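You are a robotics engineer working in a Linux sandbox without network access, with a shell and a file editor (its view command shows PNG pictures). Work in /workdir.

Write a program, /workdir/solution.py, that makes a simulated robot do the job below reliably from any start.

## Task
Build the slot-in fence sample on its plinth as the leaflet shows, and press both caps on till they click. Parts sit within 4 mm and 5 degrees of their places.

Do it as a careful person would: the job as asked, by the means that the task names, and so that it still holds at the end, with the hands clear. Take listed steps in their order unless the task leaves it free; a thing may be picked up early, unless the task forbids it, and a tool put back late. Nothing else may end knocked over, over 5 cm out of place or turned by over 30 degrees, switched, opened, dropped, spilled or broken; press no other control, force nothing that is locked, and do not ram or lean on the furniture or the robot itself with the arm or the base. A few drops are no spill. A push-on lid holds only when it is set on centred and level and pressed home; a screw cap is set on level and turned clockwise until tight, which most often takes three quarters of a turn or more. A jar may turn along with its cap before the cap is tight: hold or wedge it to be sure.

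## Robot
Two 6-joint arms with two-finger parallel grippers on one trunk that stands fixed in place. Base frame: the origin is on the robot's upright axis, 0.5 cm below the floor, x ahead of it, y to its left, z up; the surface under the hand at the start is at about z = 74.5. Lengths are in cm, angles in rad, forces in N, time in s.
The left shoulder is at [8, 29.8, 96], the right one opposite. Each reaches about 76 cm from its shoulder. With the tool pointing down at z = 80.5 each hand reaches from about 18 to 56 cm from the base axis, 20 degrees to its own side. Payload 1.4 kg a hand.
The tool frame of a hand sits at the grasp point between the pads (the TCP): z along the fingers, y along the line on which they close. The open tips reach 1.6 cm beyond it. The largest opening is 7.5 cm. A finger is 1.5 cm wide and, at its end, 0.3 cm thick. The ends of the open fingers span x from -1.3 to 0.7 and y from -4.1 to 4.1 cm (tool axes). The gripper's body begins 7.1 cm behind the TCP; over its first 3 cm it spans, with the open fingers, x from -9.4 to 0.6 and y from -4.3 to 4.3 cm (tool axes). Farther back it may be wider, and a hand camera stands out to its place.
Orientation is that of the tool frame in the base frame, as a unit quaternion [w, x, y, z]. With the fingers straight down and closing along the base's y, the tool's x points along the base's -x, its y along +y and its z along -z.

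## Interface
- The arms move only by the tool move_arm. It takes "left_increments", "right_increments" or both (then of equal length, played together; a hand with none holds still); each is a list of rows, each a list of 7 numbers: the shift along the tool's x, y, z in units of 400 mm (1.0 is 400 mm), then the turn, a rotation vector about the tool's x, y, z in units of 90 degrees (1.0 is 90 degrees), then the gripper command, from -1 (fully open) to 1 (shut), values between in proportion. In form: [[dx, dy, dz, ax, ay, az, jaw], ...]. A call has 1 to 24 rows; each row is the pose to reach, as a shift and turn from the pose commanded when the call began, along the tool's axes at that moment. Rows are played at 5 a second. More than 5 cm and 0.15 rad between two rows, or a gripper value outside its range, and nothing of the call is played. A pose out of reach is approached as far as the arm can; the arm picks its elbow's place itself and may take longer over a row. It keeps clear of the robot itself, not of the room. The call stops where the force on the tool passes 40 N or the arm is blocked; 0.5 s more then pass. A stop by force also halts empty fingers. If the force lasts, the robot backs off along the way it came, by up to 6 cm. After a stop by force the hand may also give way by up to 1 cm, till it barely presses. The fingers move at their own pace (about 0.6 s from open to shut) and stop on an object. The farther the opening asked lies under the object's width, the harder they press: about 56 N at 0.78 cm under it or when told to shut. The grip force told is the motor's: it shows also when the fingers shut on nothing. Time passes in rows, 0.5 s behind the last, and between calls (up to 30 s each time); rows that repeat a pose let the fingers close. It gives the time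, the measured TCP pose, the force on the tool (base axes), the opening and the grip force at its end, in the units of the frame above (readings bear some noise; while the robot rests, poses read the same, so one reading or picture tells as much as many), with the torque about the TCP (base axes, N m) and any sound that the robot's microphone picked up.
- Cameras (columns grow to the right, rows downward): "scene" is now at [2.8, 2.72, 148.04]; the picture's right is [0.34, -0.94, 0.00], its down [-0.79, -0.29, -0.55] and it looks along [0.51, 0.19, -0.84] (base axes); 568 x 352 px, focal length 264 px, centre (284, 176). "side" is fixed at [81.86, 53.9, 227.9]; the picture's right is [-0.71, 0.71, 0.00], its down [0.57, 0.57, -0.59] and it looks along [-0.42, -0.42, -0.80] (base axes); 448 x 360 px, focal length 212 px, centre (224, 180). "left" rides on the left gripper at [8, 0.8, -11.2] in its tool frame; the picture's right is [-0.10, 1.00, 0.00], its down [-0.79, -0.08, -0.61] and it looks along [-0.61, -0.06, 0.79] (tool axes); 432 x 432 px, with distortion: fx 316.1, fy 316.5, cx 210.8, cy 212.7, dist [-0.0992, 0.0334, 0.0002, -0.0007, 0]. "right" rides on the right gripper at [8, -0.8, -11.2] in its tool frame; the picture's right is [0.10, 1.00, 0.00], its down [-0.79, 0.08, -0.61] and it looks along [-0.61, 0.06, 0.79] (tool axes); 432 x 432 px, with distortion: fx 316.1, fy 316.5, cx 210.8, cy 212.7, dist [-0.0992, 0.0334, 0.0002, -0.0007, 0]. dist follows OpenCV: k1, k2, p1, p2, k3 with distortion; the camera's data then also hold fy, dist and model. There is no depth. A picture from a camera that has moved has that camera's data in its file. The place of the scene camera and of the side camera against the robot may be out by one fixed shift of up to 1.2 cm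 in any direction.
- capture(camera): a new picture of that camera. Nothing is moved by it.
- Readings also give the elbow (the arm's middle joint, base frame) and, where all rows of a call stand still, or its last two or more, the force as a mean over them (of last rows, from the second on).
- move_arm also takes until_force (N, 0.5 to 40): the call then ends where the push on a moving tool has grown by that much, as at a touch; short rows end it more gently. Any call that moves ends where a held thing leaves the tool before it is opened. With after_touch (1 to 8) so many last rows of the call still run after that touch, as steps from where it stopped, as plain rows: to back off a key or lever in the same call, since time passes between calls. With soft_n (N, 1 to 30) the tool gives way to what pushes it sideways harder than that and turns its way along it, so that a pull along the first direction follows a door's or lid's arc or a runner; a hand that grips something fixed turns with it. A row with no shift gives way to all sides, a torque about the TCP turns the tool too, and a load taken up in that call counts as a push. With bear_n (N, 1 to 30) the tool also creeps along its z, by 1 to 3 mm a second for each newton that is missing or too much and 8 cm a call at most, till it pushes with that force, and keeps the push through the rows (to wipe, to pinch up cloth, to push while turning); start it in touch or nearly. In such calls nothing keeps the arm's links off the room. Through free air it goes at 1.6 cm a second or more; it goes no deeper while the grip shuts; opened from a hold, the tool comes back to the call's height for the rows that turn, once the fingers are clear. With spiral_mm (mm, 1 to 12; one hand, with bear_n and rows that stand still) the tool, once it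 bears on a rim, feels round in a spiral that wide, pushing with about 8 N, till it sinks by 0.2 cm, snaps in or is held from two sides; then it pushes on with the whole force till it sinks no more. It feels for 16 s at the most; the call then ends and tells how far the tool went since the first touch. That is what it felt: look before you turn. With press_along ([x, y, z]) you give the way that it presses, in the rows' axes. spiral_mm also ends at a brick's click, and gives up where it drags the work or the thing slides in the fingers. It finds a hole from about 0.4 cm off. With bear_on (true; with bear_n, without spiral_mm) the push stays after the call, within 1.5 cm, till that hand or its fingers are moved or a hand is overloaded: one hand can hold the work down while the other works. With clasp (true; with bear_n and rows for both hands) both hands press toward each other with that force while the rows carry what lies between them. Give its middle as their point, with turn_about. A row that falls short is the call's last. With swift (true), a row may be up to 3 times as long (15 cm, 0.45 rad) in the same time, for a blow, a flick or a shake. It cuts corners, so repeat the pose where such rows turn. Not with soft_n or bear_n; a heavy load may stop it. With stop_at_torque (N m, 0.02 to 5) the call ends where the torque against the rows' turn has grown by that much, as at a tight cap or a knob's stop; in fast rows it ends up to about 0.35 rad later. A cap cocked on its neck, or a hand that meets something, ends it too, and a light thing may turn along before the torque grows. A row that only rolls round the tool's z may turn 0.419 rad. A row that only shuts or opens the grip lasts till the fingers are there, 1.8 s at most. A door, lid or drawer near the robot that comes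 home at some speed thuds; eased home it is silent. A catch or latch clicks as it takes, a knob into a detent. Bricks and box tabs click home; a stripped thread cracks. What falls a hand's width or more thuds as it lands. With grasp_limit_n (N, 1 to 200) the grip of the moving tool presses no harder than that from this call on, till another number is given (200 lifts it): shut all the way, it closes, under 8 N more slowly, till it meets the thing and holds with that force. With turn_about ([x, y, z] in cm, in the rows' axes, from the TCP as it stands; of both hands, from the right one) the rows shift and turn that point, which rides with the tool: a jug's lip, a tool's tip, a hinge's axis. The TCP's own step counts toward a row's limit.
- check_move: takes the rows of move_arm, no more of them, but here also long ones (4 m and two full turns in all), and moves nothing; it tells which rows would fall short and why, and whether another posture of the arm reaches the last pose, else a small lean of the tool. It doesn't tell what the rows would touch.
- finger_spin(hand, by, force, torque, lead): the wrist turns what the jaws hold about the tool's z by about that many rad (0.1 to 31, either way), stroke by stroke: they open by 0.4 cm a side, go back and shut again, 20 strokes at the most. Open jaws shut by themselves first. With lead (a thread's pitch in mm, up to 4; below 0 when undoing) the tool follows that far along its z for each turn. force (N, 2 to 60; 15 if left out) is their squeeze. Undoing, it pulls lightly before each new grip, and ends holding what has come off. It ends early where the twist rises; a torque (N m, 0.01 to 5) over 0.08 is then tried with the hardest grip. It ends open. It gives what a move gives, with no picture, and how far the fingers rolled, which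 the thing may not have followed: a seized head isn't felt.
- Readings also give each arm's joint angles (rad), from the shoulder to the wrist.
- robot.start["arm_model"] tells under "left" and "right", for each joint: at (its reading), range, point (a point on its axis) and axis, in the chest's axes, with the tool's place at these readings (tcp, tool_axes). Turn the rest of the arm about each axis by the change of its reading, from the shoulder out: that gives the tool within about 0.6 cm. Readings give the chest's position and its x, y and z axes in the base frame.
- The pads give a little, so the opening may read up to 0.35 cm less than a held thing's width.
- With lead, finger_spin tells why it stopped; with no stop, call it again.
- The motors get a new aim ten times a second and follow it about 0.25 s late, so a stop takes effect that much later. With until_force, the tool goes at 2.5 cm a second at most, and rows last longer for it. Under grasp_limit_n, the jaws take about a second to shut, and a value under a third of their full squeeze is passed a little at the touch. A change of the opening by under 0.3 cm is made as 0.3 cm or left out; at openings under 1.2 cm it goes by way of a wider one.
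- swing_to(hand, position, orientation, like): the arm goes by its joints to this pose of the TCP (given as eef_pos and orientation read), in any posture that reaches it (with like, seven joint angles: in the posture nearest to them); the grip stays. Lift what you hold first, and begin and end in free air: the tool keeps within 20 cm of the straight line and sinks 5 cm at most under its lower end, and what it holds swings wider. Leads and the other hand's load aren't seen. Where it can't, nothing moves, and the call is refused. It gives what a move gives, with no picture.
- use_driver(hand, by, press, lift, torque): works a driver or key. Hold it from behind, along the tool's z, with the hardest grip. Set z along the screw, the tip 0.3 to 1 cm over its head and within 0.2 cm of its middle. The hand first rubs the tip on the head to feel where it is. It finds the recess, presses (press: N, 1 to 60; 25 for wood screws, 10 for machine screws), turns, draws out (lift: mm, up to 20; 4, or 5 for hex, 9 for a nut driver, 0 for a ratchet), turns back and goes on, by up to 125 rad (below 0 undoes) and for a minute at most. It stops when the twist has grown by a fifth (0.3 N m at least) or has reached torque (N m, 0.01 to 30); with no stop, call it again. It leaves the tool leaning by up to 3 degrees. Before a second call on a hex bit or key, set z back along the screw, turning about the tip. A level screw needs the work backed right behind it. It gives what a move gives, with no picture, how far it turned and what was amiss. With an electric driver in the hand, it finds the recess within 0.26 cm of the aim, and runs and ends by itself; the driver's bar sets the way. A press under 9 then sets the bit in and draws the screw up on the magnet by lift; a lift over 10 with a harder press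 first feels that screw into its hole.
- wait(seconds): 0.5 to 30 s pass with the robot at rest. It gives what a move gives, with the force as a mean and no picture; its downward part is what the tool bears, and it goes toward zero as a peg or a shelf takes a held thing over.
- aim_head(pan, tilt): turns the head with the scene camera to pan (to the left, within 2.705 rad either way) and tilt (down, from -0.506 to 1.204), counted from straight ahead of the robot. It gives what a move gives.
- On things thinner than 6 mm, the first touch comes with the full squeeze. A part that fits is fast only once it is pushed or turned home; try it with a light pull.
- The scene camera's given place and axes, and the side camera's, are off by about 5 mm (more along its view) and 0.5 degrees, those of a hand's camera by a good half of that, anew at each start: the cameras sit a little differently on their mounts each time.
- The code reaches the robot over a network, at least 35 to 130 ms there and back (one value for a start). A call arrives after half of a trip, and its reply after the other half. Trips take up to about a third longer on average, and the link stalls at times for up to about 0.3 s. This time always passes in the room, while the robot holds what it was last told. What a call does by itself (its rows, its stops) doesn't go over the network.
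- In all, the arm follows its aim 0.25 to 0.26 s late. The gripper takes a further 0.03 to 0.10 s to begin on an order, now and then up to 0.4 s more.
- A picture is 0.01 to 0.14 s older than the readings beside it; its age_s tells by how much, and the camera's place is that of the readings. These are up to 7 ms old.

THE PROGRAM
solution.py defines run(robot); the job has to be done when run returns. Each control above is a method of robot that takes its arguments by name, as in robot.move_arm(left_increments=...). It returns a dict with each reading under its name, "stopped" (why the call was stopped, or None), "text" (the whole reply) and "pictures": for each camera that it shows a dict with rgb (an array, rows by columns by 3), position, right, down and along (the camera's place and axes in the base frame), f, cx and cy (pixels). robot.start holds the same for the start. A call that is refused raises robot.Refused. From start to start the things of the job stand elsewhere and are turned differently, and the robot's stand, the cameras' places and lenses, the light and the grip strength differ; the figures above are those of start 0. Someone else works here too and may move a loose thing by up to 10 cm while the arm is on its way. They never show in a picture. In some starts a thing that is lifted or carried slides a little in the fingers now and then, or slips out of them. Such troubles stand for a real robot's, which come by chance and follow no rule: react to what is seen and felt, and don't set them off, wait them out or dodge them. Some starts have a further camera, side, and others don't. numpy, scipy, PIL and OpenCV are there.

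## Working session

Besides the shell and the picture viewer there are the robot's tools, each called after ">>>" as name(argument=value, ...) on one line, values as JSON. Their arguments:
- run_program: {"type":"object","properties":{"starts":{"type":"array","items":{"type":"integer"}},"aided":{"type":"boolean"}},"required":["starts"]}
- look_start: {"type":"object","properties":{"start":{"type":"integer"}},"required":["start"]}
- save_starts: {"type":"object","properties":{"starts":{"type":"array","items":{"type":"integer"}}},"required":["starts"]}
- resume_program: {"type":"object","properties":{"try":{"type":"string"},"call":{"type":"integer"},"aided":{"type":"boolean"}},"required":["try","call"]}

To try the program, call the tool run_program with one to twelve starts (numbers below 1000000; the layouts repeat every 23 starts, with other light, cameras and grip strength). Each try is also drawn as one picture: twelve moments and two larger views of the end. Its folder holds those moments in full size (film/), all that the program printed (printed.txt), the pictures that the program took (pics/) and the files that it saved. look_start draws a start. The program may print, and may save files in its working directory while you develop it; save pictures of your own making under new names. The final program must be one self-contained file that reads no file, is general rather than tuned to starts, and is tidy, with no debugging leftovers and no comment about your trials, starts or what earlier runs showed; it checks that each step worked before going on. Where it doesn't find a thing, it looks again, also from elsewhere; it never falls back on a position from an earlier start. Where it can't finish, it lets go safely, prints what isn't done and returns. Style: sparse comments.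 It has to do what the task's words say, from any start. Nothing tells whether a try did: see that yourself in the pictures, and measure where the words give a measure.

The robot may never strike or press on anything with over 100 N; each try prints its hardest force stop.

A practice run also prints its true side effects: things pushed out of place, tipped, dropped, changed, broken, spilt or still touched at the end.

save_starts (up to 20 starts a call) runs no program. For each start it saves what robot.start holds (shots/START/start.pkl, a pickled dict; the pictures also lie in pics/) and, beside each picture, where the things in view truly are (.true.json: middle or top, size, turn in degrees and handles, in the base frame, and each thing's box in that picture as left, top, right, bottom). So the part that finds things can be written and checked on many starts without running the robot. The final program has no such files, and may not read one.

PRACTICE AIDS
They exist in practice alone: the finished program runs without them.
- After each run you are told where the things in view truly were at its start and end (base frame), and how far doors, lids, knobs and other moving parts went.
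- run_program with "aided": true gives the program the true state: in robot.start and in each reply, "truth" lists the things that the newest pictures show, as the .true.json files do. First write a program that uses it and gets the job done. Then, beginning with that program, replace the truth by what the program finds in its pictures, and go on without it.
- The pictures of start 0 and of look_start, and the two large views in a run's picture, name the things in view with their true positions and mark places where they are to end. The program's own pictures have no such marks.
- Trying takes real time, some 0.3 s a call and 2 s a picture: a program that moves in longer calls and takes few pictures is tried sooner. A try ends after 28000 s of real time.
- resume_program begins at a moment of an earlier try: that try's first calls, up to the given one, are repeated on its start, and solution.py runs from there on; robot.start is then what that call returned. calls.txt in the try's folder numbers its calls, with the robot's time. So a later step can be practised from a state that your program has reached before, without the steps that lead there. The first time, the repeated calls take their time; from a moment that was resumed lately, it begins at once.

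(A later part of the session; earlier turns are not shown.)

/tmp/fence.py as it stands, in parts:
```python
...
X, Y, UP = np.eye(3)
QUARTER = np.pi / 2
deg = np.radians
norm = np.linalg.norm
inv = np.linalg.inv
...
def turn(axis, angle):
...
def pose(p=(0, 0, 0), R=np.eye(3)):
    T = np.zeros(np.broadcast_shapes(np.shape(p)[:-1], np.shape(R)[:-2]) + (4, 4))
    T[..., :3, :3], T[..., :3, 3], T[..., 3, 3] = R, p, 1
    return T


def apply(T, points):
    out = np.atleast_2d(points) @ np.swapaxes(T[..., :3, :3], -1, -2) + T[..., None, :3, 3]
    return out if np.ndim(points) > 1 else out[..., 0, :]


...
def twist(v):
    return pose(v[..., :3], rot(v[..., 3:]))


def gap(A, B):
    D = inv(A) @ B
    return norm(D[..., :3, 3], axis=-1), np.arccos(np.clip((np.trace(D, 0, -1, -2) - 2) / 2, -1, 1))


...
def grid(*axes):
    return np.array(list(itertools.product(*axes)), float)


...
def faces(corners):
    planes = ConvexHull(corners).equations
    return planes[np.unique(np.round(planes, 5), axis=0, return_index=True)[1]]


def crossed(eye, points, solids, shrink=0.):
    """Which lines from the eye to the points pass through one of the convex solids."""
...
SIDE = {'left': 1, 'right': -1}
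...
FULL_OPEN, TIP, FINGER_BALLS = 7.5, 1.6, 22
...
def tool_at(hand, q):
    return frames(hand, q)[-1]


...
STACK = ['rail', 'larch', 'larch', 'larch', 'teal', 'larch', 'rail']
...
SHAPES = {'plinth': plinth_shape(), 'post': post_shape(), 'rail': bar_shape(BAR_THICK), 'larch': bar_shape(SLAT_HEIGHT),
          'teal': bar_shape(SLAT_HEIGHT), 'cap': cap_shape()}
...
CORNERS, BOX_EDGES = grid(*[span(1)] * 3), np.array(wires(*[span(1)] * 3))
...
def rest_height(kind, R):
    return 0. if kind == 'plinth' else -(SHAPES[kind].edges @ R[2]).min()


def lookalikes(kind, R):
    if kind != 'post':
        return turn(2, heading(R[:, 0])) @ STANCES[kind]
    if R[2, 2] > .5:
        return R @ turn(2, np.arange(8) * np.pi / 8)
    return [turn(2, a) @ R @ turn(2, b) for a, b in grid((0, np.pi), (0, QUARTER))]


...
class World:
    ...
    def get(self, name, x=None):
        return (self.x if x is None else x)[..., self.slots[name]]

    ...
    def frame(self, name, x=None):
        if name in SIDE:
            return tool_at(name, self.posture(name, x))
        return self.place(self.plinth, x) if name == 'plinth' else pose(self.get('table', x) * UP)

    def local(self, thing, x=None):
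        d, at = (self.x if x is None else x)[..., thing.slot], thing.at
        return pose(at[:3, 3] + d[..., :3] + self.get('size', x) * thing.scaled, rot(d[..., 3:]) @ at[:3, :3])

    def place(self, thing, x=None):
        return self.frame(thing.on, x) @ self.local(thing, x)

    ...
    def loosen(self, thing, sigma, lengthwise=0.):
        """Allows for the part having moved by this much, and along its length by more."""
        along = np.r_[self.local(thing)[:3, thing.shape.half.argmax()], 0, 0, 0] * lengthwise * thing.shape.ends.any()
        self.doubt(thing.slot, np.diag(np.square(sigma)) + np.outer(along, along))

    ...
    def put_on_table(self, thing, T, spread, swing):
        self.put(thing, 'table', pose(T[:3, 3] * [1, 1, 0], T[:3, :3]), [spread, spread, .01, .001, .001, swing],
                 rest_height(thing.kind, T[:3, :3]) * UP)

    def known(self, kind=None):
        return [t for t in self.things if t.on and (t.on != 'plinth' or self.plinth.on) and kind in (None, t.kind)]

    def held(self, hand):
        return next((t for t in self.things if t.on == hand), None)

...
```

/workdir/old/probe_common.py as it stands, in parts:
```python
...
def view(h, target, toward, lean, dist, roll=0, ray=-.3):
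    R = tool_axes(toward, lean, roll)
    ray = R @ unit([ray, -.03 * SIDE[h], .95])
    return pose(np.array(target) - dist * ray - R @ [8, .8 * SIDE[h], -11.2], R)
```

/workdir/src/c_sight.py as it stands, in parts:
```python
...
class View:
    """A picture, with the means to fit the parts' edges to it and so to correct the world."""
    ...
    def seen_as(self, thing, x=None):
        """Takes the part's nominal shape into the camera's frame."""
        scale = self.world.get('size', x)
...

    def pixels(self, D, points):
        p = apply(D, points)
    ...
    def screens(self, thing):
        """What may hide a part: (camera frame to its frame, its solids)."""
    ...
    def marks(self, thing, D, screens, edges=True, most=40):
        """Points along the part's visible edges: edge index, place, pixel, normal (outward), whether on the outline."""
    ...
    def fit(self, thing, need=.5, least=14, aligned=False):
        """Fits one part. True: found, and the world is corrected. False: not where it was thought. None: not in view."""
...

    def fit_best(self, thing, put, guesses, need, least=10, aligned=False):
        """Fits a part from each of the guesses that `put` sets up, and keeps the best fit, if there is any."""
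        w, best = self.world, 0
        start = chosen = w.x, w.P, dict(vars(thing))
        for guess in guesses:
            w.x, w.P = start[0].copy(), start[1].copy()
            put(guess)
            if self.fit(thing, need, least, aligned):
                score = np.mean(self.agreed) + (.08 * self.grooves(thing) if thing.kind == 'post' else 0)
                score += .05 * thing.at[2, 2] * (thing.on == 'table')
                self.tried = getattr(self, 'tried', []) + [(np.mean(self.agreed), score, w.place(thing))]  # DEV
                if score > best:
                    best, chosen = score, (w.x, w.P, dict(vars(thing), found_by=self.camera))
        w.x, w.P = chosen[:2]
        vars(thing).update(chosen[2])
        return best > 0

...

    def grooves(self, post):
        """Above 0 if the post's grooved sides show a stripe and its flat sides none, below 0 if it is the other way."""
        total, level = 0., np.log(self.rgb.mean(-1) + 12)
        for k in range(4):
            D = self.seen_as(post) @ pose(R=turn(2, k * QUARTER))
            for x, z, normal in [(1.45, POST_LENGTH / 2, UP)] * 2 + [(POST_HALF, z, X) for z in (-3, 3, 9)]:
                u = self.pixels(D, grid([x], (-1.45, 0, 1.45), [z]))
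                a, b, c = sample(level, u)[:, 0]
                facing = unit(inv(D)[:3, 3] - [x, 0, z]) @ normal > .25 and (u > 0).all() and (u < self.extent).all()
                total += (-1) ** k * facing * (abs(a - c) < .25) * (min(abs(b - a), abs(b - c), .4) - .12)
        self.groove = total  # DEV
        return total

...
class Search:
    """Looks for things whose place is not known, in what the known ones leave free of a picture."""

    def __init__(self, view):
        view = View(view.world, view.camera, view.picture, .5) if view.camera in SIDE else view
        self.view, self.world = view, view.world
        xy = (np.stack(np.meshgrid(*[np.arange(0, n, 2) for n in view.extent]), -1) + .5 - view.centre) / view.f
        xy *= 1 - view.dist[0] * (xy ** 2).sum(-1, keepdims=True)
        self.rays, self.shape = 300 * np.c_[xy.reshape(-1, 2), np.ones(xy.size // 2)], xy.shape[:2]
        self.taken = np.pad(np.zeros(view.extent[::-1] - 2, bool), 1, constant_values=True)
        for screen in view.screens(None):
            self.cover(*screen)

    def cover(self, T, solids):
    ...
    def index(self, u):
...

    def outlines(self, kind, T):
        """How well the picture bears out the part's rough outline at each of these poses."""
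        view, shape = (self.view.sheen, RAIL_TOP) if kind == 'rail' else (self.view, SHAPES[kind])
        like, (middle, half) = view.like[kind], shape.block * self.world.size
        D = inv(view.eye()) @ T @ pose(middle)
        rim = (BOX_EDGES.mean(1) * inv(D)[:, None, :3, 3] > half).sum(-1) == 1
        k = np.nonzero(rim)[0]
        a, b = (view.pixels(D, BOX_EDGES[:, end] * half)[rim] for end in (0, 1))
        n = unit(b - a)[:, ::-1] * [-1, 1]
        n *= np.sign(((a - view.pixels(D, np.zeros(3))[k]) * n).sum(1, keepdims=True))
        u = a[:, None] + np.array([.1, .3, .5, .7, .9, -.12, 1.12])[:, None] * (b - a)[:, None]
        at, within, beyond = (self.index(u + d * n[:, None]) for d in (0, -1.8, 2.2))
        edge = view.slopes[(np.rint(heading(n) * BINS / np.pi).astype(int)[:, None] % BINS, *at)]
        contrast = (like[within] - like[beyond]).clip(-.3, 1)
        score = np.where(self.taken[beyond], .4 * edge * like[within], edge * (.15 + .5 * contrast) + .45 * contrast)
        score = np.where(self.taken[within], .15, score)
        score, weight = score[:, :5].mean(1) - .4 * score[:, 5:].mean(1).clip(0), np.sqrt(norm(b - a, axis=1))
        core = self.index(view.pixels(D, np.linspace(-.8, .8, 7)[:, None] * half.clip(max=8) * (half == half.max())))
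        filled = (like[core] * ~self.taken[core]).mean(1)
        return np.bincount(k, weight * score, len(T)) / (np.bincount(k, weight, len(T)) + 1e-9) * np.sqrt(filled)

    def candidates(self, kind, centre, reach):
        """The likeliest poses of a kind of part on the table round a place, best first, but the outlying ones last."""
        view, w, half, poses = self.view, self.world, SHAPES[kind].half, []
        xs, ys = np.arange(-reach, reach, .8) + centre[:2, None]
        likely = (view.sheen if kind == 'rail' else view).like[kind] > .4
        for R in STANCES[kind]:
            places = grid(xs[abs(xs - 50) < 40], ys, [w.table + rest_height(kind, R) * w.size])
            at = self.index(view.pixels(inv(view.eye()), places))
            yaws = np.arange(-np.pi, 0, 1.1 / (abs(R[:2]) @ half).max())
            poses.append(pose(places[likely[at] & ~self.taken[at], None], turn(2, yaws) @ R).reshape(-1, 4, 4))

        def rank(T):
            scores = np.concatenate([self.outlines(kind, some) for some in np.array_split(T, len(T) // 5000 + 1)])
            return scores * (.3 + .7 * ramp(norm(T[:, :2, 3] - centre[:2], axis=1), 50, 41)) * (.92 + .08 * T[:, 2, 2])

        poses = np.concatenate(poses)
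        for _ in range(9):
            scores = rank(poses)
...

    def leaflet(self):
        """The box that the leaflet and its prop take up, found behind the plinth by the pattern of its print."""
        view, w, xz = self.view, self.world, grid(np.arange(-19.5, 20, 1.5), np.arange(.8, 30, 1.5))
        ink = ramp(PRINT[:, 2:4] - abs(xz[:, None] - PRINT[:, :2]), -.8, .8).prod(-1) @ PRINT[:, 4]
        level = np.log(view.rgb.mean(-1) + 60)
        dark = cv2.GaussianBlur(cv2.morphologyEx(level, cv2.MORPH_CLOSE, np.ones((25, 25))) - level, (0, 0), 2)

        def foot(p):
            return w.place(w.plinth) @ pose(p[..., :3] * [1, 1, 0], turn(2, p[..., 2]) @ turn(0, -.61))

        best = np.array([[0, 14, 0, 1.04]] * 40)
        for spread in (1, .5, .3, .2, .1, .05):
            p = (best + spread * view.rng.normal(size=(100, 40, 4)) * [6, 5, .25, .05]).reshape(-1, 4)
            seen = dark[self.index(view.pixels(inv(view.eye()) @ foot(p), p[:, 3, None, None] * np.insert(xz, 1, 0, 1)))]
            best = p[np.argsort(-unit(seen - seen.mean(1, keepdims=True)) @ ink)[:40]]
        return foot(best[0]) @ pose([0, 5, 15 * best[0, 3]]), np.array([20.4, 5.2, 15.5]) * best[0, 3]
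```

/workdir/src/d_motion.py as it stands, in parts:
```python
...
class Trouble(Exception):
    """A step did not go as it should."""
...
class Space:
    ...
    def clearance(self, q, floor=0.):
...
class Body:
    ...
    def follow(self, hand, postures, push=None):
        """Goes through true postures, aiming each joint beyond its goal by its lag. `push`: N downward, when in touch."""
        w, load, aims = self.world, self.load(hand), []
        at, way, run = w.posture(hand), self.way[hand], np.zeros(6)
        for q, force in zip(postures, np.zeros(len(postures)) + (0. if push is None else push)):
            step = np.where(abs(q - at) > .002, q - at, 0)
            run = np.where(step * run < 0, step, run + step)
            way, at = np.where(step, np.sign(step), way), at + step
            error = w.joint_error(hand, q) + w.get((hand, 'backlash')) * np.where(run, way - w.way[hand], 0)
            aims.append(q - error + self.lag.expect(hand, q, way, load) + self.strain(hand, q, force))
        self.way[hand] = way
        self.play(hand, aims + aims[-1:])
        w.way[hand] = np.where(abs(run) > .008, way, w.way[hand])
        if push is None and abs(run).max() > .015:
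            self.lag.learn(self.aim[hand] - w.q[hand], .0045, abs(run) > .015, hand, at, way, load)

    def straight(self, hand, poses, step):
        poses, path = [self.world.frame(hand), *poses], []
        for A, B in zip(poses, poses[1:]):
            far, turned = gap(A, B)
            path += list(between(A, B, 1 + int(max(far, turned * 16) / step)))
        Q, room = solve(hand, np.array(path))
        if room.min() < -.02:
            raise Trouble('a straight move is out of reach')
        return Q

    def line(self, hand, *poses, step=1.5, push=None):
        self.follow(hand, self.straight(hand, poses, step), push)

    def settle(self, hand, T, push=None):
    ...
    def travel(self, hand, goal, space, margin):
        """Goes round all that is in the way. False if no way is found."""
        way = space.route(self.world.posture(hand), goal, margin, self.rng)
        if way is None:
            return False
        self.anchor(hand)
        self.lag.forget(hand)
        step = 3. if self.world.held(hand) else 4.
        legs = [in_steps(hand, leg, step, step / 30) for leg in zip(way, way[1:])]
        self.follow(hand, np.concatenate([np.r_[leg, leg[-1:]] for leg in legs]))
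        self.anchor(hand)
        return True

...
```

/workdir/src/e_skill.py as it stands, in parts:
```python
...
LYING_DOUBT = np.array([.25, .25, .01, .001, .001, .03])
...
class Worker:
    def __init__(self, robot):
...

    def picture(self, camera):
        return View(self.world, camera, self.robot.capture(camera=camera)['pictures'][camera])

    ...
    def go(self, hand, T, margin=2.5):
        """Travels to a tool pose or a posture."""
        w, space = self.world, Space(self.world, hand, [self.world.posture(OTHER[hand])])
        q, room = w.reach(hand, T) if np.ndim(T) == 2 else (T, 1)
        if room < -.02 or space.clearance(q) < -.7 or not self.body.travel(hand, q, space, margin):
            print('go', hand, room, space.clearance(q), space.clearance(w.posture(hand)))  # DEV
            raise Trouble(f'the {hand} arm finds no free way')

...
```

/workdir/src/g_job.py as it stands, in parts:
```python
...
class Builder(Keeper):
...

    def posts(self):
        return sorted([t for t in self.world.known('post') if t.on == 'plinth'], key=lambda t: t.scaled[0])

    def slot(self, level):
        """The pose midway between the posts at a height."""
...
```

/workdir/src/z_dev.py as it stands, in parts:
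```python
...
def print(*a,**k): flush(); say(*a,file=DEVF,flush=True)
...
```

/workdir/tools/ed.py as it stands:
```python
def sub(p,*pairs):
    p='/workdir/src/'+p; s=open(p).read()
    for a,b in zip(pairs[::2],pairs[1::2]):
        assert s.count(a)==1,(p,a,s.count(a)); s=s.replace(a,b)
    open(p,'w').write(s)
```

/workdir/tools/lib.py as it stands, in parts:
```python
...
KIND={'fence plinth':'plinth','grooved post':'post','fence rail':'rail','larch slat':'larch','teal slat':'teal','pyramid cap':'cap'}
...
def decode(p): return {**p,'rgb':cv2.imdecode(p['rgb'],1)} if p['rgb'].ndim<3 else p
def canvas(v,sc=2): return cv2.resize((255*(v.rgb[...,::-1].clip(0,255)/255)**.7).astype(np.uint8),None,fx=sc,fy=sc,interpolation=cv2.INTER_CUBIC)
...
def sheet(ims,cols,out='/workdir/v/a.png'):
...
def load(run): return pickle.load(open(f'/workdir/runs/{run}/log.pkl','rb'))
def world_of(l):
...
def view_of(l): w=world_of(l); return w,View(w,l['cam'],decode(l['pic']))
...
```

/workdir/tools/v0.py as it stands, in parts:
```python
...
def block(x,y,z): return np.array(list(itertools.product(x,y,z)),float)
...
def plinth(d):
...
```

View /workdir/v/a.png

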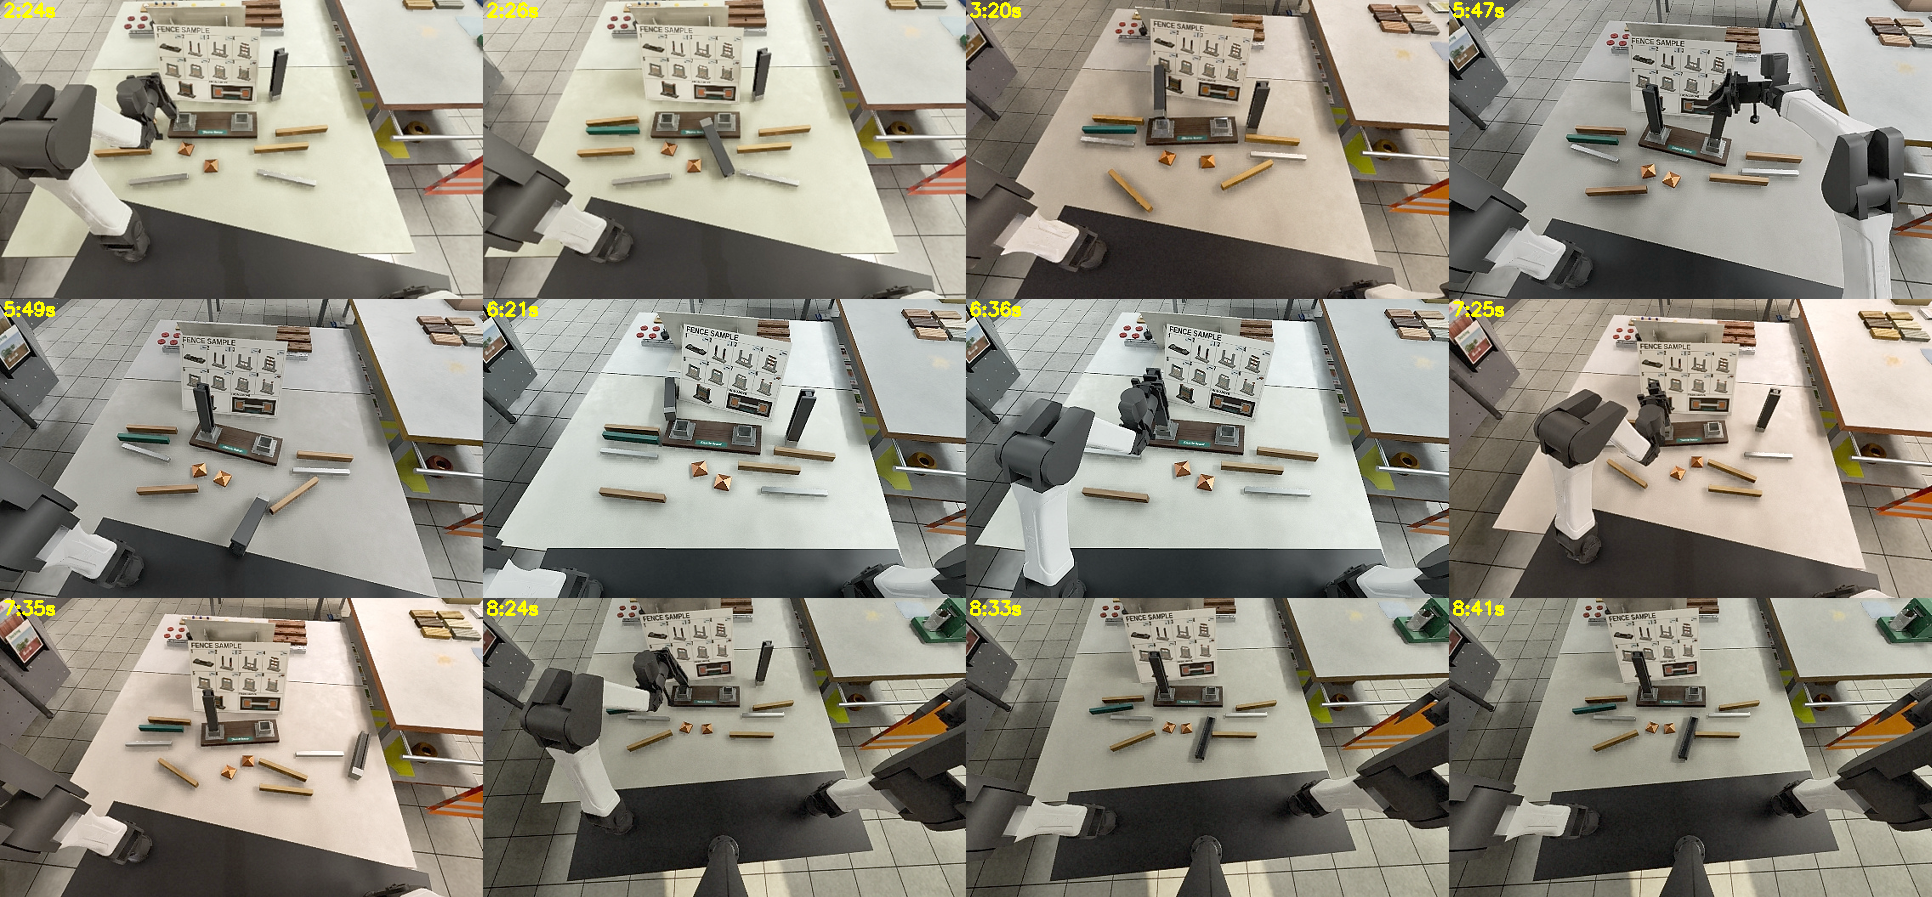

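```bash
cd /workdir/tools && export OMP_NUM_THREADS=1 && python - <<'EOF'
from ed import sub
s=open('/workdir/src/c_sight.py').read()
a=s.index("    def fit_best("); b=s.index("    def grooves(")
s=s[:a]+'''    def fit_best(self, thing, put, merit, guesses, **demands):
        """Fits a part from each of the guesses that `put` sets up, and keeps the best fit, if there is any."""
        w, best = self.world, -np.inf
        start = chosen = w.x, w.P, dict(vars(thing))
        for guess in guesses:
            w.x, w.P = start[0].copy(), start[1].copy()
            put(guess)
            if self.fit(thing, **demands) and merit(guess) > best:
                best, chosen = merit(guess), (w.x, w.P, dict(vars(thing), found_by=self.camera))
            self.tried = getattr(self, 'tried', []) + [(guess, w.P is not start[1] and bool(self.agreed) and merit(guess))]  # DEV
        w.x, w.P = chosen[:2]
        vars(thing).update(chosen[2])
        return best > -np.inf

    def likeness(self, thing):
        return np.mean(self.agreed) + .05 * thing.at[2, 2] + (.08 * self.grooves(thing) if thing.kind == 'post' else 0)

    def identify(self, thing, T, spread=2.):
        """Fits a part where a search has found it, in all the ways of lying there that look alike."""
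        w, eye, belief = self.world, self.eye()[:3, 3], (self.world.x, self.world.P)

        def put(R):
            along = (w.table + rest_height(thing.kind, R) * w.size - eye[2]) / (T[2, 3] - eye[2])
            w.put_on_table(thing, pose(eye + along * (T[:3, 3] - eye), R), spread, {'cap': .3, 'post': .12}.get(thing.kind, .05))

        found = self.fit_best(thing, put, lambda _: self.likeness(thing), lookalikes(thing.kind, T[:3, :3]),
                              need=.8 if thing is w.plinth else .5, least=10, aligned=thing.kind in STACK)
        if found and thing.kind == 'post' and spread > 1:
            T, (w.x, w.P), thing.on = w.place(thing), belief, None
            return self.identify(thing, T, .7)
        return found

    def refind(self, thing):
        """Fits a held part, which may have swung about the fingertips or, if it is a post, have slid far."""
        w, tips, at = self.world, pose(.7 * TIP * UP), self.world.local(thing)

        def slide(way):
            w.x[thing.slot][:3] -= way * at[:3, 2]
            w.loosen(thing, np.array([.3, 0, .3, 0, .05, 0]) * bool(way), .5 * bool(way))

        def swing(angle):
            w.put(thing, thing.on, tips @ pose(R=turn(1, deg(angle))) @ inv(tips) @ at, [.6, .08, .6, .015, .1, .015])

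        def merit(change):
            return sum(self.agreed) - len(self.agreed) / 2 - 6 * bool(change)

        found = self.fit_best(thing, slide, merit, np.arange(-3, 10, 1.5)) if thing.kind == 'post' else self.fit(thing)
        return self.fit_best(thing, swing, merit, range(-60, 61, 12), need=.75, least=40) if found is False else found

'''+s[b:]
s=s.replace("return best > -np.inf","return bool(best > -np.inf)")
open('/workdir/src/c_sight.py','w').write(s)
EOF
cat > rf2.py <<'EOF'
from lib import *
ims=[]; same=0
for run in sorted(os.listdir('/workdir/runs')):
    if run[:3] not in sys.argv[1].split(',') or not os.path.exists(f'/workdir/runs/{run}/log.pkl'): continue
    L=load(run)['looks']
    for k,l in enumerate(L[:55]):
        if l['cam']=='scene' or k<18: continue
        w=world_of(l); held=[t for t in w.things if t.on in SIDE and t.on!=l['cam'] and t.kind=='post']
        if not held: continue
        t=held[0]; v=View(w,l['cam'],decode(l['pic']))
        w.loosen(w.plinth, [.02, .02, 0, 0, 0, .0005])
        for th in w.known('plinth') + [p for p in w.known('post') if p.on == 'plinth']: v.fit(th,least=24)
        T0=w.local(t); r=v.refind(t); d=(inv(T0)@w.local(t))[2,3]
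        tr=min([np.array(x['centre']) for x in l['truth'] if KIND.get(x['name'])=='post'] or [np.zeros(3)],key=lambda c:norm(c-w.place(t)[:3,3])); pl=[x for x in L[0]['truth'] if KIND.get(x['name'])=='plinth'][0]
        err=(w.place(t)[2,3]-w.table)-(tr[2]-pl['foot_top_z'][0])
        if abs(d)<1 and r and (abs(err)<.7 or not tr.any()): same+=1; continue
        print(run[2:3]+run[9:],k,r,'slide %.1f err %.1f'%(d,err),[int(m) for g,m in v.tried[:9]])
print('unchanged',same)
EOF
(python rf2.py 031 > /tmp/a.txt &  python rf2.py 029 > /tmp/b.txt; wait); cat /tmp/a.txt /tmp/b.txt
```

```text
11 21 True slide -6.8 err 0.2 [5, 10, 28, 34, 36, 54, 59, 57, 59]
11 22 True slide -3.1 err 0.1 [9, 30, 39, 49, 52, 52, 35, 34, 28]
11 23 True slide -3.1 err 0.1 [0, 22, 30, 44, 45, 42, 27, 28, 18]
11 24 True slide -3.2 err 0.3 [19, 36, -2, 53, 55, 61, 35, 32, 29]
11 39 True slide -1.6 err 3.0 [0, -11, -2, 24, 18, -21, -18, -15, -12]
12 21 True slide -6.3 err 0.1 [-7, 3, 9, 20, 24, 38, 42, 40, 39]
12 22 True slide -6.2 err 0.0 [-5, 0, 3, 19, 19, 29, 32, 36, 36]
12 23 True slide -6.1 err -0.0 [-8, 4, 14, 26, 27, 45, 48, 41, 41]
14 21 True slide -6.6 err 0.2 [0, -1, 14, 31, 30, 52, 55, 56, 53]
14 22 True slide -6.9 err 0.1 [-7, 3, 11, 28, 31, 48, 53, 54, 55]
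14 23 True slide -6.8 err -0.0 [0, 0, 9, 23, 24, 24, 35, 36, 30]
15 21 True slide -5.8 err 0.2 [3, 16, 28, 25, 27, 42, 45, 44, 27]
15 22 True slide -3.0 err 0.5 [17, 20, 28, 31, 32, 31, 22, 20, 19]
15 23 True slide -3.2 err 0.1 [4, 13, 21, 26, 31, 23, 22, 21, 17]
15 24 True slide -3.1 err 0.2 [22, 27, 39, 44, 47, 47, 36, 31, 30]
15 43 True slide 3.1 err 9.8 [5, -14, -2, -6, 13, 8, 28, 11, 13]
15 44 True slide 2.5 err 9.2 [8, 8, 3, -11, -9, -10, -13, -16, -12]
15 45 True slide 0.9 err 7.8 [6, 6, 14, 10, 7, 10, 10, 12, 11]
15 46 True slide -6.0 err 1.5 [-1, 0, 5, 4, 8, 8, 10, 9, 5]
16 29 True slide -3.7 err -0.1 [25, 29, 38, 51, 54, 56, 50, 41, 32]
16 30 True slide -3.2 err -0.0 [-5, 18, 24, 44, 46, 40, 13, 8, 10]
16 31 True slide -2.9 err -0.1 [23, 26, 24, 35, 34, 18, 19, 17, 17]
16 33 True slide -3.3 err -0.0 [27, 30, 36, 53, 53, 49, 49, 37, 28]
16 34 True slide -3.2 err 0.0 [0, 18, 30, 40, 40, 38, 24, 25, 16]
16 35 True slide -2.9 err 0.0 [11, 14, -6, 24, 23, 14, 14, 15, 14]
17 21 True slide -4.4 err -0.2 [-8, 32, 43, 57, 59, 65, 62, 46, 41]
17 22 True slide -2.9 err -0.1 [1, 20, 29, 42, 46, 42, 27, 30, 16]
17 23 True slide -2.9 err -0.1 [4, 24, 36, 48, 49, 44, 30, 30, 16]
17 24 True slide -2.1 err 0.3 [-8, -9, -8, -14, -12, -12, -16, -13, -16]
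18 21 True slide -7.2 err 0.3 [-6, 1, 8, 28, 32, 48, 50, 54, 54]
18 22 True slide -7.6 err 0.2 [0, 1, 15, 27, 29, 34, 49, 50, 52]
18 23 True slide -7.7 err 0.1 [-3, 1, 12, 23, 23, 23, 33, 34, 33]
unchanged 39
950 20 True slide -7.6 err -2.7 [7, 19, 40, 33, 47, 45, 43, 48, 28]
950 21 True slide -5.0 err -0.3 [1, 21, 31, 30, 39, 51, 51, 53, 29]
950 22 True slide -1.5 err 1.4 [15, 17, 26, 27, 27, 25, 18, 16, 11]
950 23 True slide 0.6 err 3.2 [-4, 18, -15, 16, 17, 16, 18, 16, 15]
953 25 True slide 1.5 err 1.5 [26, 37, 35, 35, 17, 10, 3, 9, 5]
unchanged 85
```

```bash
cd /workdir/tools && export OMP_NUM_THREADS=1 && python - <<'EOF'
from ed import sub
sub('c_sight.py',"- 6 * bool(change)","- 9 * bool(change)")
sub('d_motion.py','''        w, load, aims = self.world, self.load(hand), []
        at, way, run''','''        w, load, aims = self.world, self.load(hand), []
        at, way, run''','''    def straight(self, hand, poses, step):''','''    def carry(self, hand, postures):
        """Goes through free air and feels whether the held part catches, as a post does that has slid down."""
        held = self.world.held(hand)
        for some in postures[:, None] if held and held.kind == 'post' else [postures]:
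            self.follow(hand, some)
            far, turned = gap(self.world.frame(hand), tool_at(hand, some[-1]))
            if held and (far > 1. or turned > .04): print('  behind %.2f %.3f' % (far, turned))  # DEV
            if held and (far > 1.8 or turned > .07):
                raise Trouble(f'the {held.kind} has caught on something')

    def straight(self, hand, poses, step):''',
'''        self.follow(hand, self.straight(hand, poses, step), push)
''','''        postures = self.straight(hand, poses, step)
        self.carry(hand, postures) if push is None else self.follow(hand, postures, push)
''',"        self.follow(hand, np.concatenate([np.r_[leg, leg[-1:]] for leg in legs]))","        self.carry(hand, np.concatenate([np.r_[leg, leg[-1:]] for leg in legs]))")
sub('e_skill.py','''        w.loosen(w.plinth, [.02, .02, 0, 0, 0, .0005])
        for thing in w.known('plinth') + [t for t in w.known('post') if t.on == 'plinth']:
            if thing is not but:
                view.fit(thing, least=24)
        return view
''','''        w.loosen(w.plinth, [.02, .02, 0, 0, 0, .0005])
        if w.plinth.on and view.fit(w.plinth, least=24) is False:
            view.fit_best(w.plinth, lambda doubt: w.loosen(w.plinth, doubt), sum, [3 * LYING_DOUBT], need=.85, least=100)
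        for post in self.posts():
            if post is not but:
                view.fit(post, least=24)
        return view
''','''    def picture(self, camera):''','''    def posts(self):
        return sorted([t for t in self.world.known('post') if t.on == 'plinth'], key=lambda t: t.scaled[0])

    def picture(self, camera):''',
'''        if room < -.02 or space.clearance(q) < -.7 or not self.body.travel(hand, q, space, margin):
''','''        margins = (margin, margin / 2, .6) if room > -.02 and space.clearance(q) > -.7 else ()
        if not any(self.body.travel(hand, q, space, least) for least in margins):
''')
sub('g_job.py','''    def posts(self):
        return sorted([t for t in self.world.known('post') if t.on == 'plinth'], key=lambda t: t.scaled[0])

''','')
EOF
grep -n "screens" ../src/*.py | cut -c1-150
```

```text
../src/c_sight.py:69:    def screens(self, thing):
../src/c_sight.py:76:    def marks(self, thing, D, screens, edges=True, most=40):
../src/c_sight.py:87:        for T, others in screens:
../src/c_sight.py:162:        screens, ways = self.screens(thing), [(self, thing)]
../src/c_sight.py:169:            ends &= len(view.marks(model, view.seen_as(model), screens, ~ends)[0]) >= least
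../src/c_sight.py:170:            found = view.match(model, ~ends, screens, need, least, aligned)
../src/c_sight.py:172:                view.match(model, ends, screens, .7, 6, aligned)
../src/c_sight.py:239:    def match(self, thing, edges, screens, need, least, aligned):
../src/c_sight.py:241:        marks = e, points, u, n, _ = self.marks(thing, self.seen_as(thing), screens, edges)
../src/c_sight.py:250:            e, points, u, n, outline = self.marks(thing, D, screens, edges)
../src/c_sight.py:299:        for screen in view.screens(None):
../src/e_skill.py:109:        screens = [(inv(w.place(t) @ pose(R=w.size * np.eye(3))), t.shape.solids) for t in w.known() if t not in own]
../src/e_skill.py:110:        for T, solids in screens + [(inv(T), solids) for T, solids in arm_solids(w, OTHER[hand])]:
../src/x7.py:8:            v=job.picture('right'); x,P=w.x.copy(),w.P.copy(); t=w.plinth; e,pts,u0,n,_=v.marks(t,v.seen_as(t),v.screens(t))
```

```bash
cd /workdir/tools && export OMP_NUM_THREADS=1 && cat > bd.py <<'EOF'
from lib import *
ims=[]
for run,k in (('031_start2',26),('031_start3',20),('031_start5',49),('031_start6',21),('031_start8',33),('029_start48',88),('029_start48',119),('029_start47',37),('029_start55',38)):
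    L=load(run)['looks']; assert L[k]['cam']=='scene'
    j=[i for i in range(k) if L[i]['cam']=='scene' and not any(t.on in SIDE for t in world_of(L[i]).things)][-1]
    w,v=view_of(L[k]); w0,v0=view_of(L[j])
    a,b=(np.log(cv2.GaussianBlur(x.rgb,(0,0),1.)+25) for x in (v,v0))
    d=norm(a-b,axis=-1); print(run,k,j,np.percentile(d,[50,90,97]))
    ims.append(cv2.applyColorMap(np.uint8((d*600).clip(0,255)),cv2.COLORMAP_JET))
sheet(ims,3)
EOF
python bd.py
```

```text
031_start2 26 16 [0.008 0.049 0.308]
031_start3 20 16 [0.025 0.096 0.537]
031_start5 49 38 [0.012 0.055 0.321]
031_start6 21 16 [0.014 0.061 0.524]
031_start8 33 16 [0.033 0.135 0.574]
029_start48 88 84 [0.007 0.028 0.12 ]
029_start48 119 115 [0.007 0.026 0.077]
029_start47 37 33 [0.026 0.081 0.136]
029_start55 38 34 [0.015 0.044 0.074]
```

View /workdir/v/a.png

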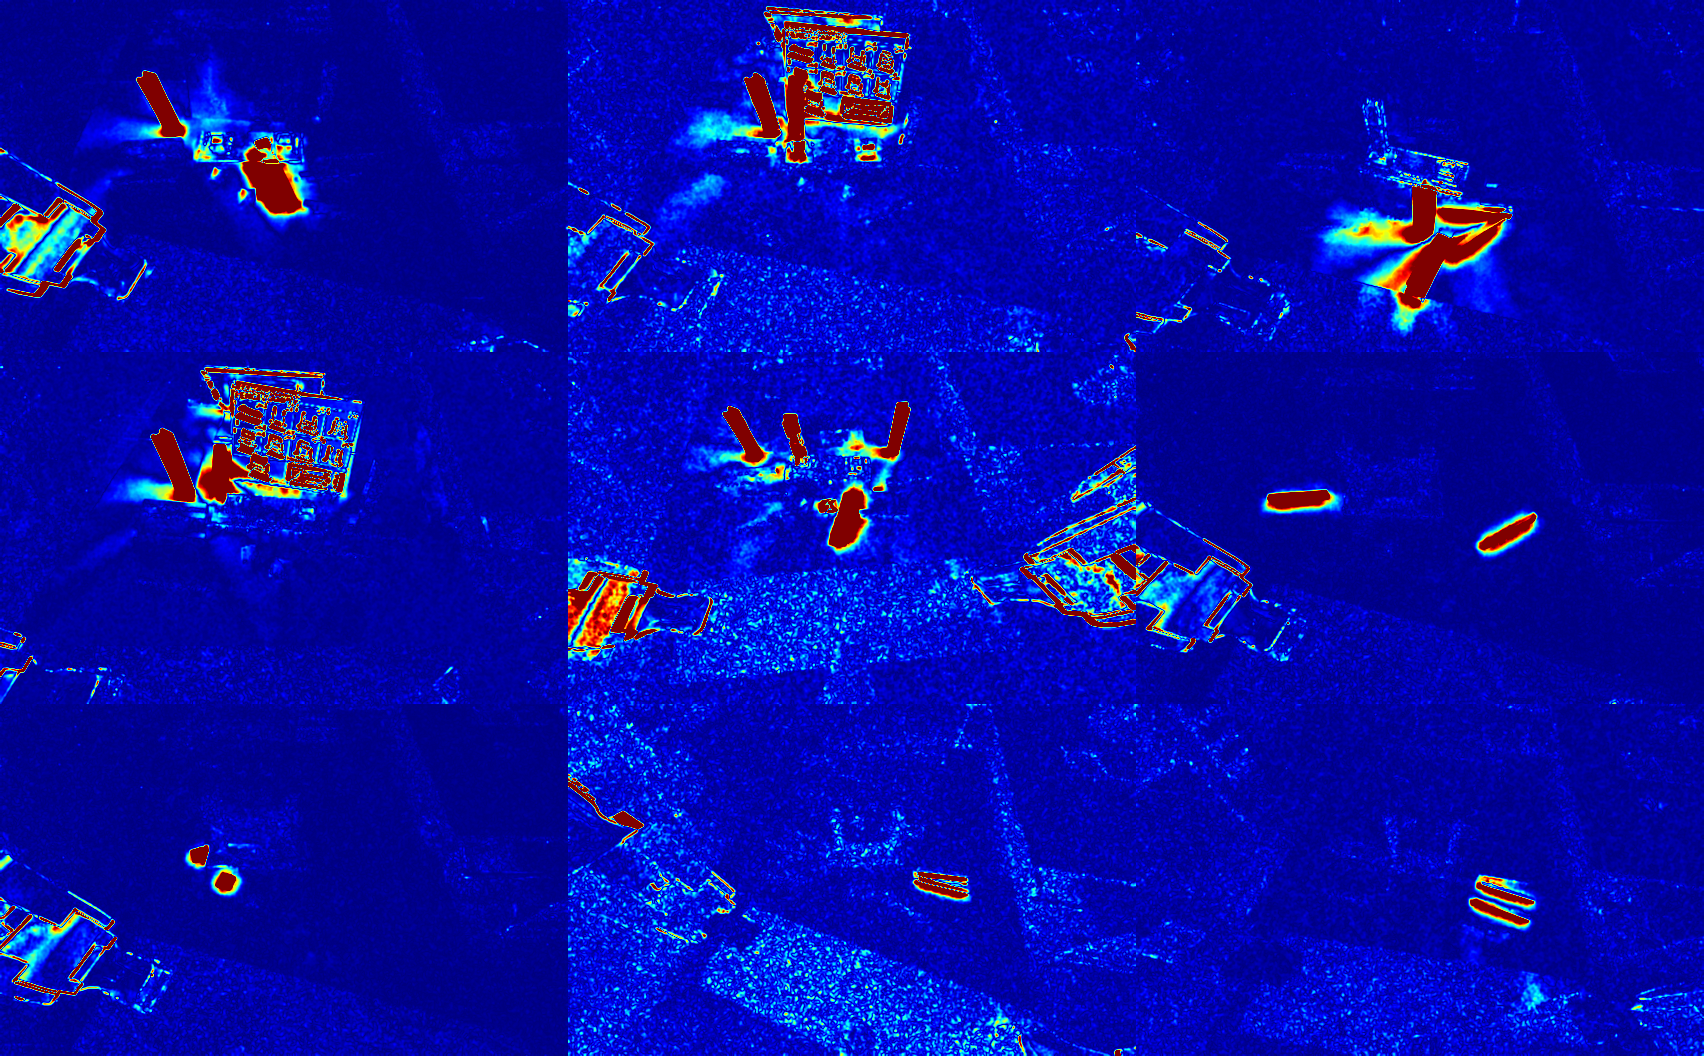

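```bash
cd /workdir/tools && export OMP_NUM_THREADS=1 && python - <<'EOF'
from ed import sub
sub('c_sight.py','''    def screens(self, thing):
        """What may hide a part: (camera frame to its frame, its solids)."""
        w, eye = self.world, self.eye()
        out = [(inv(self.seen_as(t)), t.shape.solids) for t in w.known() if t is not thing]
''','''    def screens(self, *but):
        """What may hide a part: (camera frame to its frame, its solids)."""
        w, eye = self.world, self.eye()
        out = [(inv(self.seen_as(t)), t.shape.solids) for t in w.known() if t not in but]
''','''    def fit_best(self, thing, put''','''    def fit_moved(self, thing, doubt, **demands):
        """Fits a part that may have been moved by this much. If it is not found, the belief stays as it was."""
        before = self.world.P.copy()
        self.world.loosen(thing, doubt)
        found = self.fit(thing, **demands)
        if not found:
            self.world.P = before
        return found

    def fit_best(self, thing, put''','''    def refind(self, thing):''','''    def identify_fallen(self, thing, T):
        """As identify, for a part that need not lie flat."""
        w, middle = self.world, pose(thing.shape.block[0] * self.world.size)

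        def put(angles):
            R = turn(1, angles[0]) @ turn(0 if thing.kind in STACK else 2, angles[1])
            w.put(thing, 'table', inv(w.frame('table')) @ T @ middle @ pose(R=R) @ inv(middle), [.4] * 3 + [.06] * 3)

        guesses = grid((0, np.pi)[:1 + (thing.kind not in STACK)], (0, QUARTER)[:1 + (thing.kind not in ('rail', 'cap'))])
        return self.fit_best(thing, put, lambda _: self.likeness(thing), guesses, need=.6)

    def refind(self, thing):''',
'''    def __init__(self, view):
        view = View(view.world, view.camera, view.picture, .5) if view.camera in SIDE else view
        self.view, self.world = view, view.world
''','''    def __init__(self, view, backdrop=None, before=()):
        """`backdrop` is an earlier search of the same scene; what is sought may lie in front of the things `before`."""
        self.view = view = View(view.world, view.camera, view.picture, .5 if view.camera in SIDE else 1.)
        self.world, self.eye = view.world, view.eye()
''','''        for screen in view.screens(None):
            self.cover(*screen)
''','''        for screen in view.screens(*before):
            self.cover(*screen)
        self.tones = np.log(cv2.GaussianBlur(view.rgb, (0, 0), 1.) + 25)
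        if backdrop:
            changed = backdrop.taken | (norm(self.tones - backdrop.tones, axis=-1) > .2)
            changed = cv2.morphologyEx(np.uint8(changed), cv2.MORPH_CLOSE, np.ones((5, 5)))
            view.like = {kind: like * changed for kind, like in view.like.items()}
''',"        D = inv(view.eye()) @ T @ pose(middle)","        D = inv(self.eye) @ T @ pose(middle)",
'''    def outlines(self, kind, T):''','''    def shows(self, kind, points):
        """Which points are in plain sight and have the colour of this kind of part."""
        view, (T, half) = self.view.sheen if kind == 'rail' else self.view, self.world.fixtures[-1]
        at = self.index(view.pixels(inv(self.eye), points))
        shown = (view.like[kind][at] > .4) & ~self.taken[at]
        shown[shown] = ~crossed((inv(T) @ self.eye)[:3, 3], apply(inv(T), points[shown]), [faces(CORNERS * half)], 1.)
        return shown

    def outlines(self, kind, T):''',
'''        likely = (view.sheen if kind == 'rail' else view).like[kind] > .4
''','','''            at = self.index(view.pixels(inv(view.eye()), places))
''','',"places[likely[at] & ~self.taken[at], None]","places[self.shows(kind, places), None]",
'''    def leaflet(self):''','''    def fallen(self, kind, *others):
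        """The pose, however tilted or propped up, at which this picture and the others best bear a part out, if any."""
        w, rng, searches, half = self.world, self.view.rng, (self, *others), SHAPES[kind].half * self.world.size
        places = np.r_[w.place(w.plinth)[:2, 3], w.table] + rng.uniform([-45, -55, .5], [30, 55, 1 + half.max()], (600000, 3))
        for search in searches:
            places = places[search.shows(kind, places)]
        if not len(places):
            return None
        T = pose(rng.choice(places, 200000), Rotation.random(200000, rng).as_matrix())
        spine = apply(T, np.linspace(-.7, .7, 4)[:, None] * half * (half == half.max()))
        T = T[np.argsort(-sum(search.shows(kind, spine).sum(1) for search in searches))[:15000]]
        for spread in (1, .7, .5, .35, .25, .15, .1, 0):
            lowest = T[:, 2, 3] - w.table + (T[:, 2, :3] @ SHAPES[kind].edges.reshape(-1, 3).T).min(1) * w.size
            scores = np.mean([search.outlines(kind, T) for search in searches], 0) * np.interp(lowest, (-1.5, -.4, .4, 6), (0, 1, 1, .6))
            scores *= (kind != 'rail') | (T[:, 2, 2] > .6)
            best, d = T[np.argsort(-scores)[:100]], spread * rng.normal(size=(40, 100, 6)) * (np.arange(40) > 0)[:, None, None]
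            T = (best @ twist(d / np.r_[1, 1, 1, 1.5 * np.sqrt(half @ half - half ** 2)]).reshape(-1, 6)).reshape(40, 100, 4, 4)).reshape(-1, 4, 4)
        self.score = scores.max()  # DEV
        return best[0] if scores.max() > .25 else None

    def leaflet(self):''',"view.pixels(inv(view.eye()) @ foot(p)","view.pixels(inv(self.eye) @ foot(p)")
sub('c_sight.py','''            best, d = T[np.argsort(-scores)[:100]], spread * rng.normal(size=(40, 100, 6)) * (np.arange(40) > 0)[:, None, None]
            T = (best @ twist(d / np.r_[1, 1, 1, 1.5 * np.sqrt(half @ half - half ** 2)]).reshape(-1, 6)).reshape(40, 100, 4, 4)).reshape(-1, 4, 4)
''','''            best, steps = T[np.argsort(-scores)[:100]], spread / np.r_[1, 1, 1, 1.5 * np.sqrt(half @ half - half ** 2)]
            T = np.r_[best, best.repeat(40, 0) @ twist(steps * rng.normal(size=(4000, 6)))]
''')
sub('e_skill.py',"view.fit_best(w.plinth, lambda doubt: w.loosen(w.plinth, doubt), sum, [3 * LYING_DOUBT], need=.85, least=100)","view.fit_moved(w.plinth, 3 * LYING_DOUBT, need=.85, least=100)")
EOF
cat > fa.py <<'EOF'
from lib import *
ims=[]
for a in sys.argv[1:]:
    run,k,kind=a.split(':'); k=int(k)
    L=load(run)['looks']; assert L[k]['cam']=='scene'
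    j=[i for i in range(k) if L[i]['cam']=='scene' and not any(t.on in SIDE or not t.on for t in world_of(L[i]).things)][-1]
    w,v=view_of(L[k]); w0,v0=view_of(L[j])
    built=lambda w:[t for t in w.things if t.on=='plinth' or t is w.plinth]
    B=Search(v0,before=built(w0))
    tr=[t for t in L[k]['truth'] if KIND.get(t['name'])==kind]
    for t in w.known(kind):
        if t.on=='table' and min(norm(w.place(t)[:3,3]-x['centre']) for x in tr)>3: t.on=None
    t0=time.time(); S=Search(v,B,built(w)); 
    if kind=='post': w.fixtures[2:]=[S.leaflet()]
    T=S.fallen(kind); t=[t for t in w.things if t.kind==kind and not t.on][0]
    if T is None: print(a,'none',getattr(S,'score',0)); continue
    x=min(tr,key=lambda x:norm(T[:3,3]-x['centre'])); print(a,'%.2f'%S.score,T[:3,3].round(1),'tilt %.0f'%np.degrees(np.arccos(T[2,2])),x['centre'],x['tilt'],'%.1fs'%(time.time()-t0))
    w.put(t,'table',inv(w.frame('table'))@T,[.1]*6); im=canvas(v,3); e,p,u,n,o=v.marks(t,v.seen_as(t),[])
    for q in u: cv2.circle(im,tuple(np.round((q+.5)*3-.5).astype(int)),0,(0,255,0),2)
    ims.append(cv2.getRectSubPix(im,(330,330),tuple(u.mean(0)*3)))
sheet(ims,5)
EOF
python fa.py 031_start2:26:post 031_start3:20:post 031_start5:49:post 031_start6:21:post 031_start7:35:post 031_start8:33:post 029_start48:88:larch 029_start48:119:cap 029_start47:37:rail 029_start55:38:rail
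```

```text
031_start2:26:post 0.49 [39.7 12.3 83.7] tilt 43 [44.7, 15.0, 77.1] 98 1.9s
031_start3:20:post 0.59 [60.3 30.3 80.7] tilt 111 [68.4, 32.1, 81.7] 73 1.7s
031_start5:49:post 0.51 [24.5  3.8 84.3] tilt 133 [25.6, 3.8, 82.3] 59 1.7sTraceback (most recent call last):
  File "/workdir/tools/fa.py", line 6, in <module>
    j=[i for i in range(k) if L[i]['cam']=='scene' and not any(t.on in SIDE or not t.on for t in world_of(L[i]).things)][-1]
      ~~~~~~~~~~~~~~~~~~~~~~~~~~~~~~~~~~~~~~~~~~~~~~~~~~~~~~~~~~~~~~~~~~~~~~~~~~~~~~~~~~~~~~~~~~~~~~~~~~~~~~~~~~~~~~~~~~^^^^
IndexError: list index out of range
```

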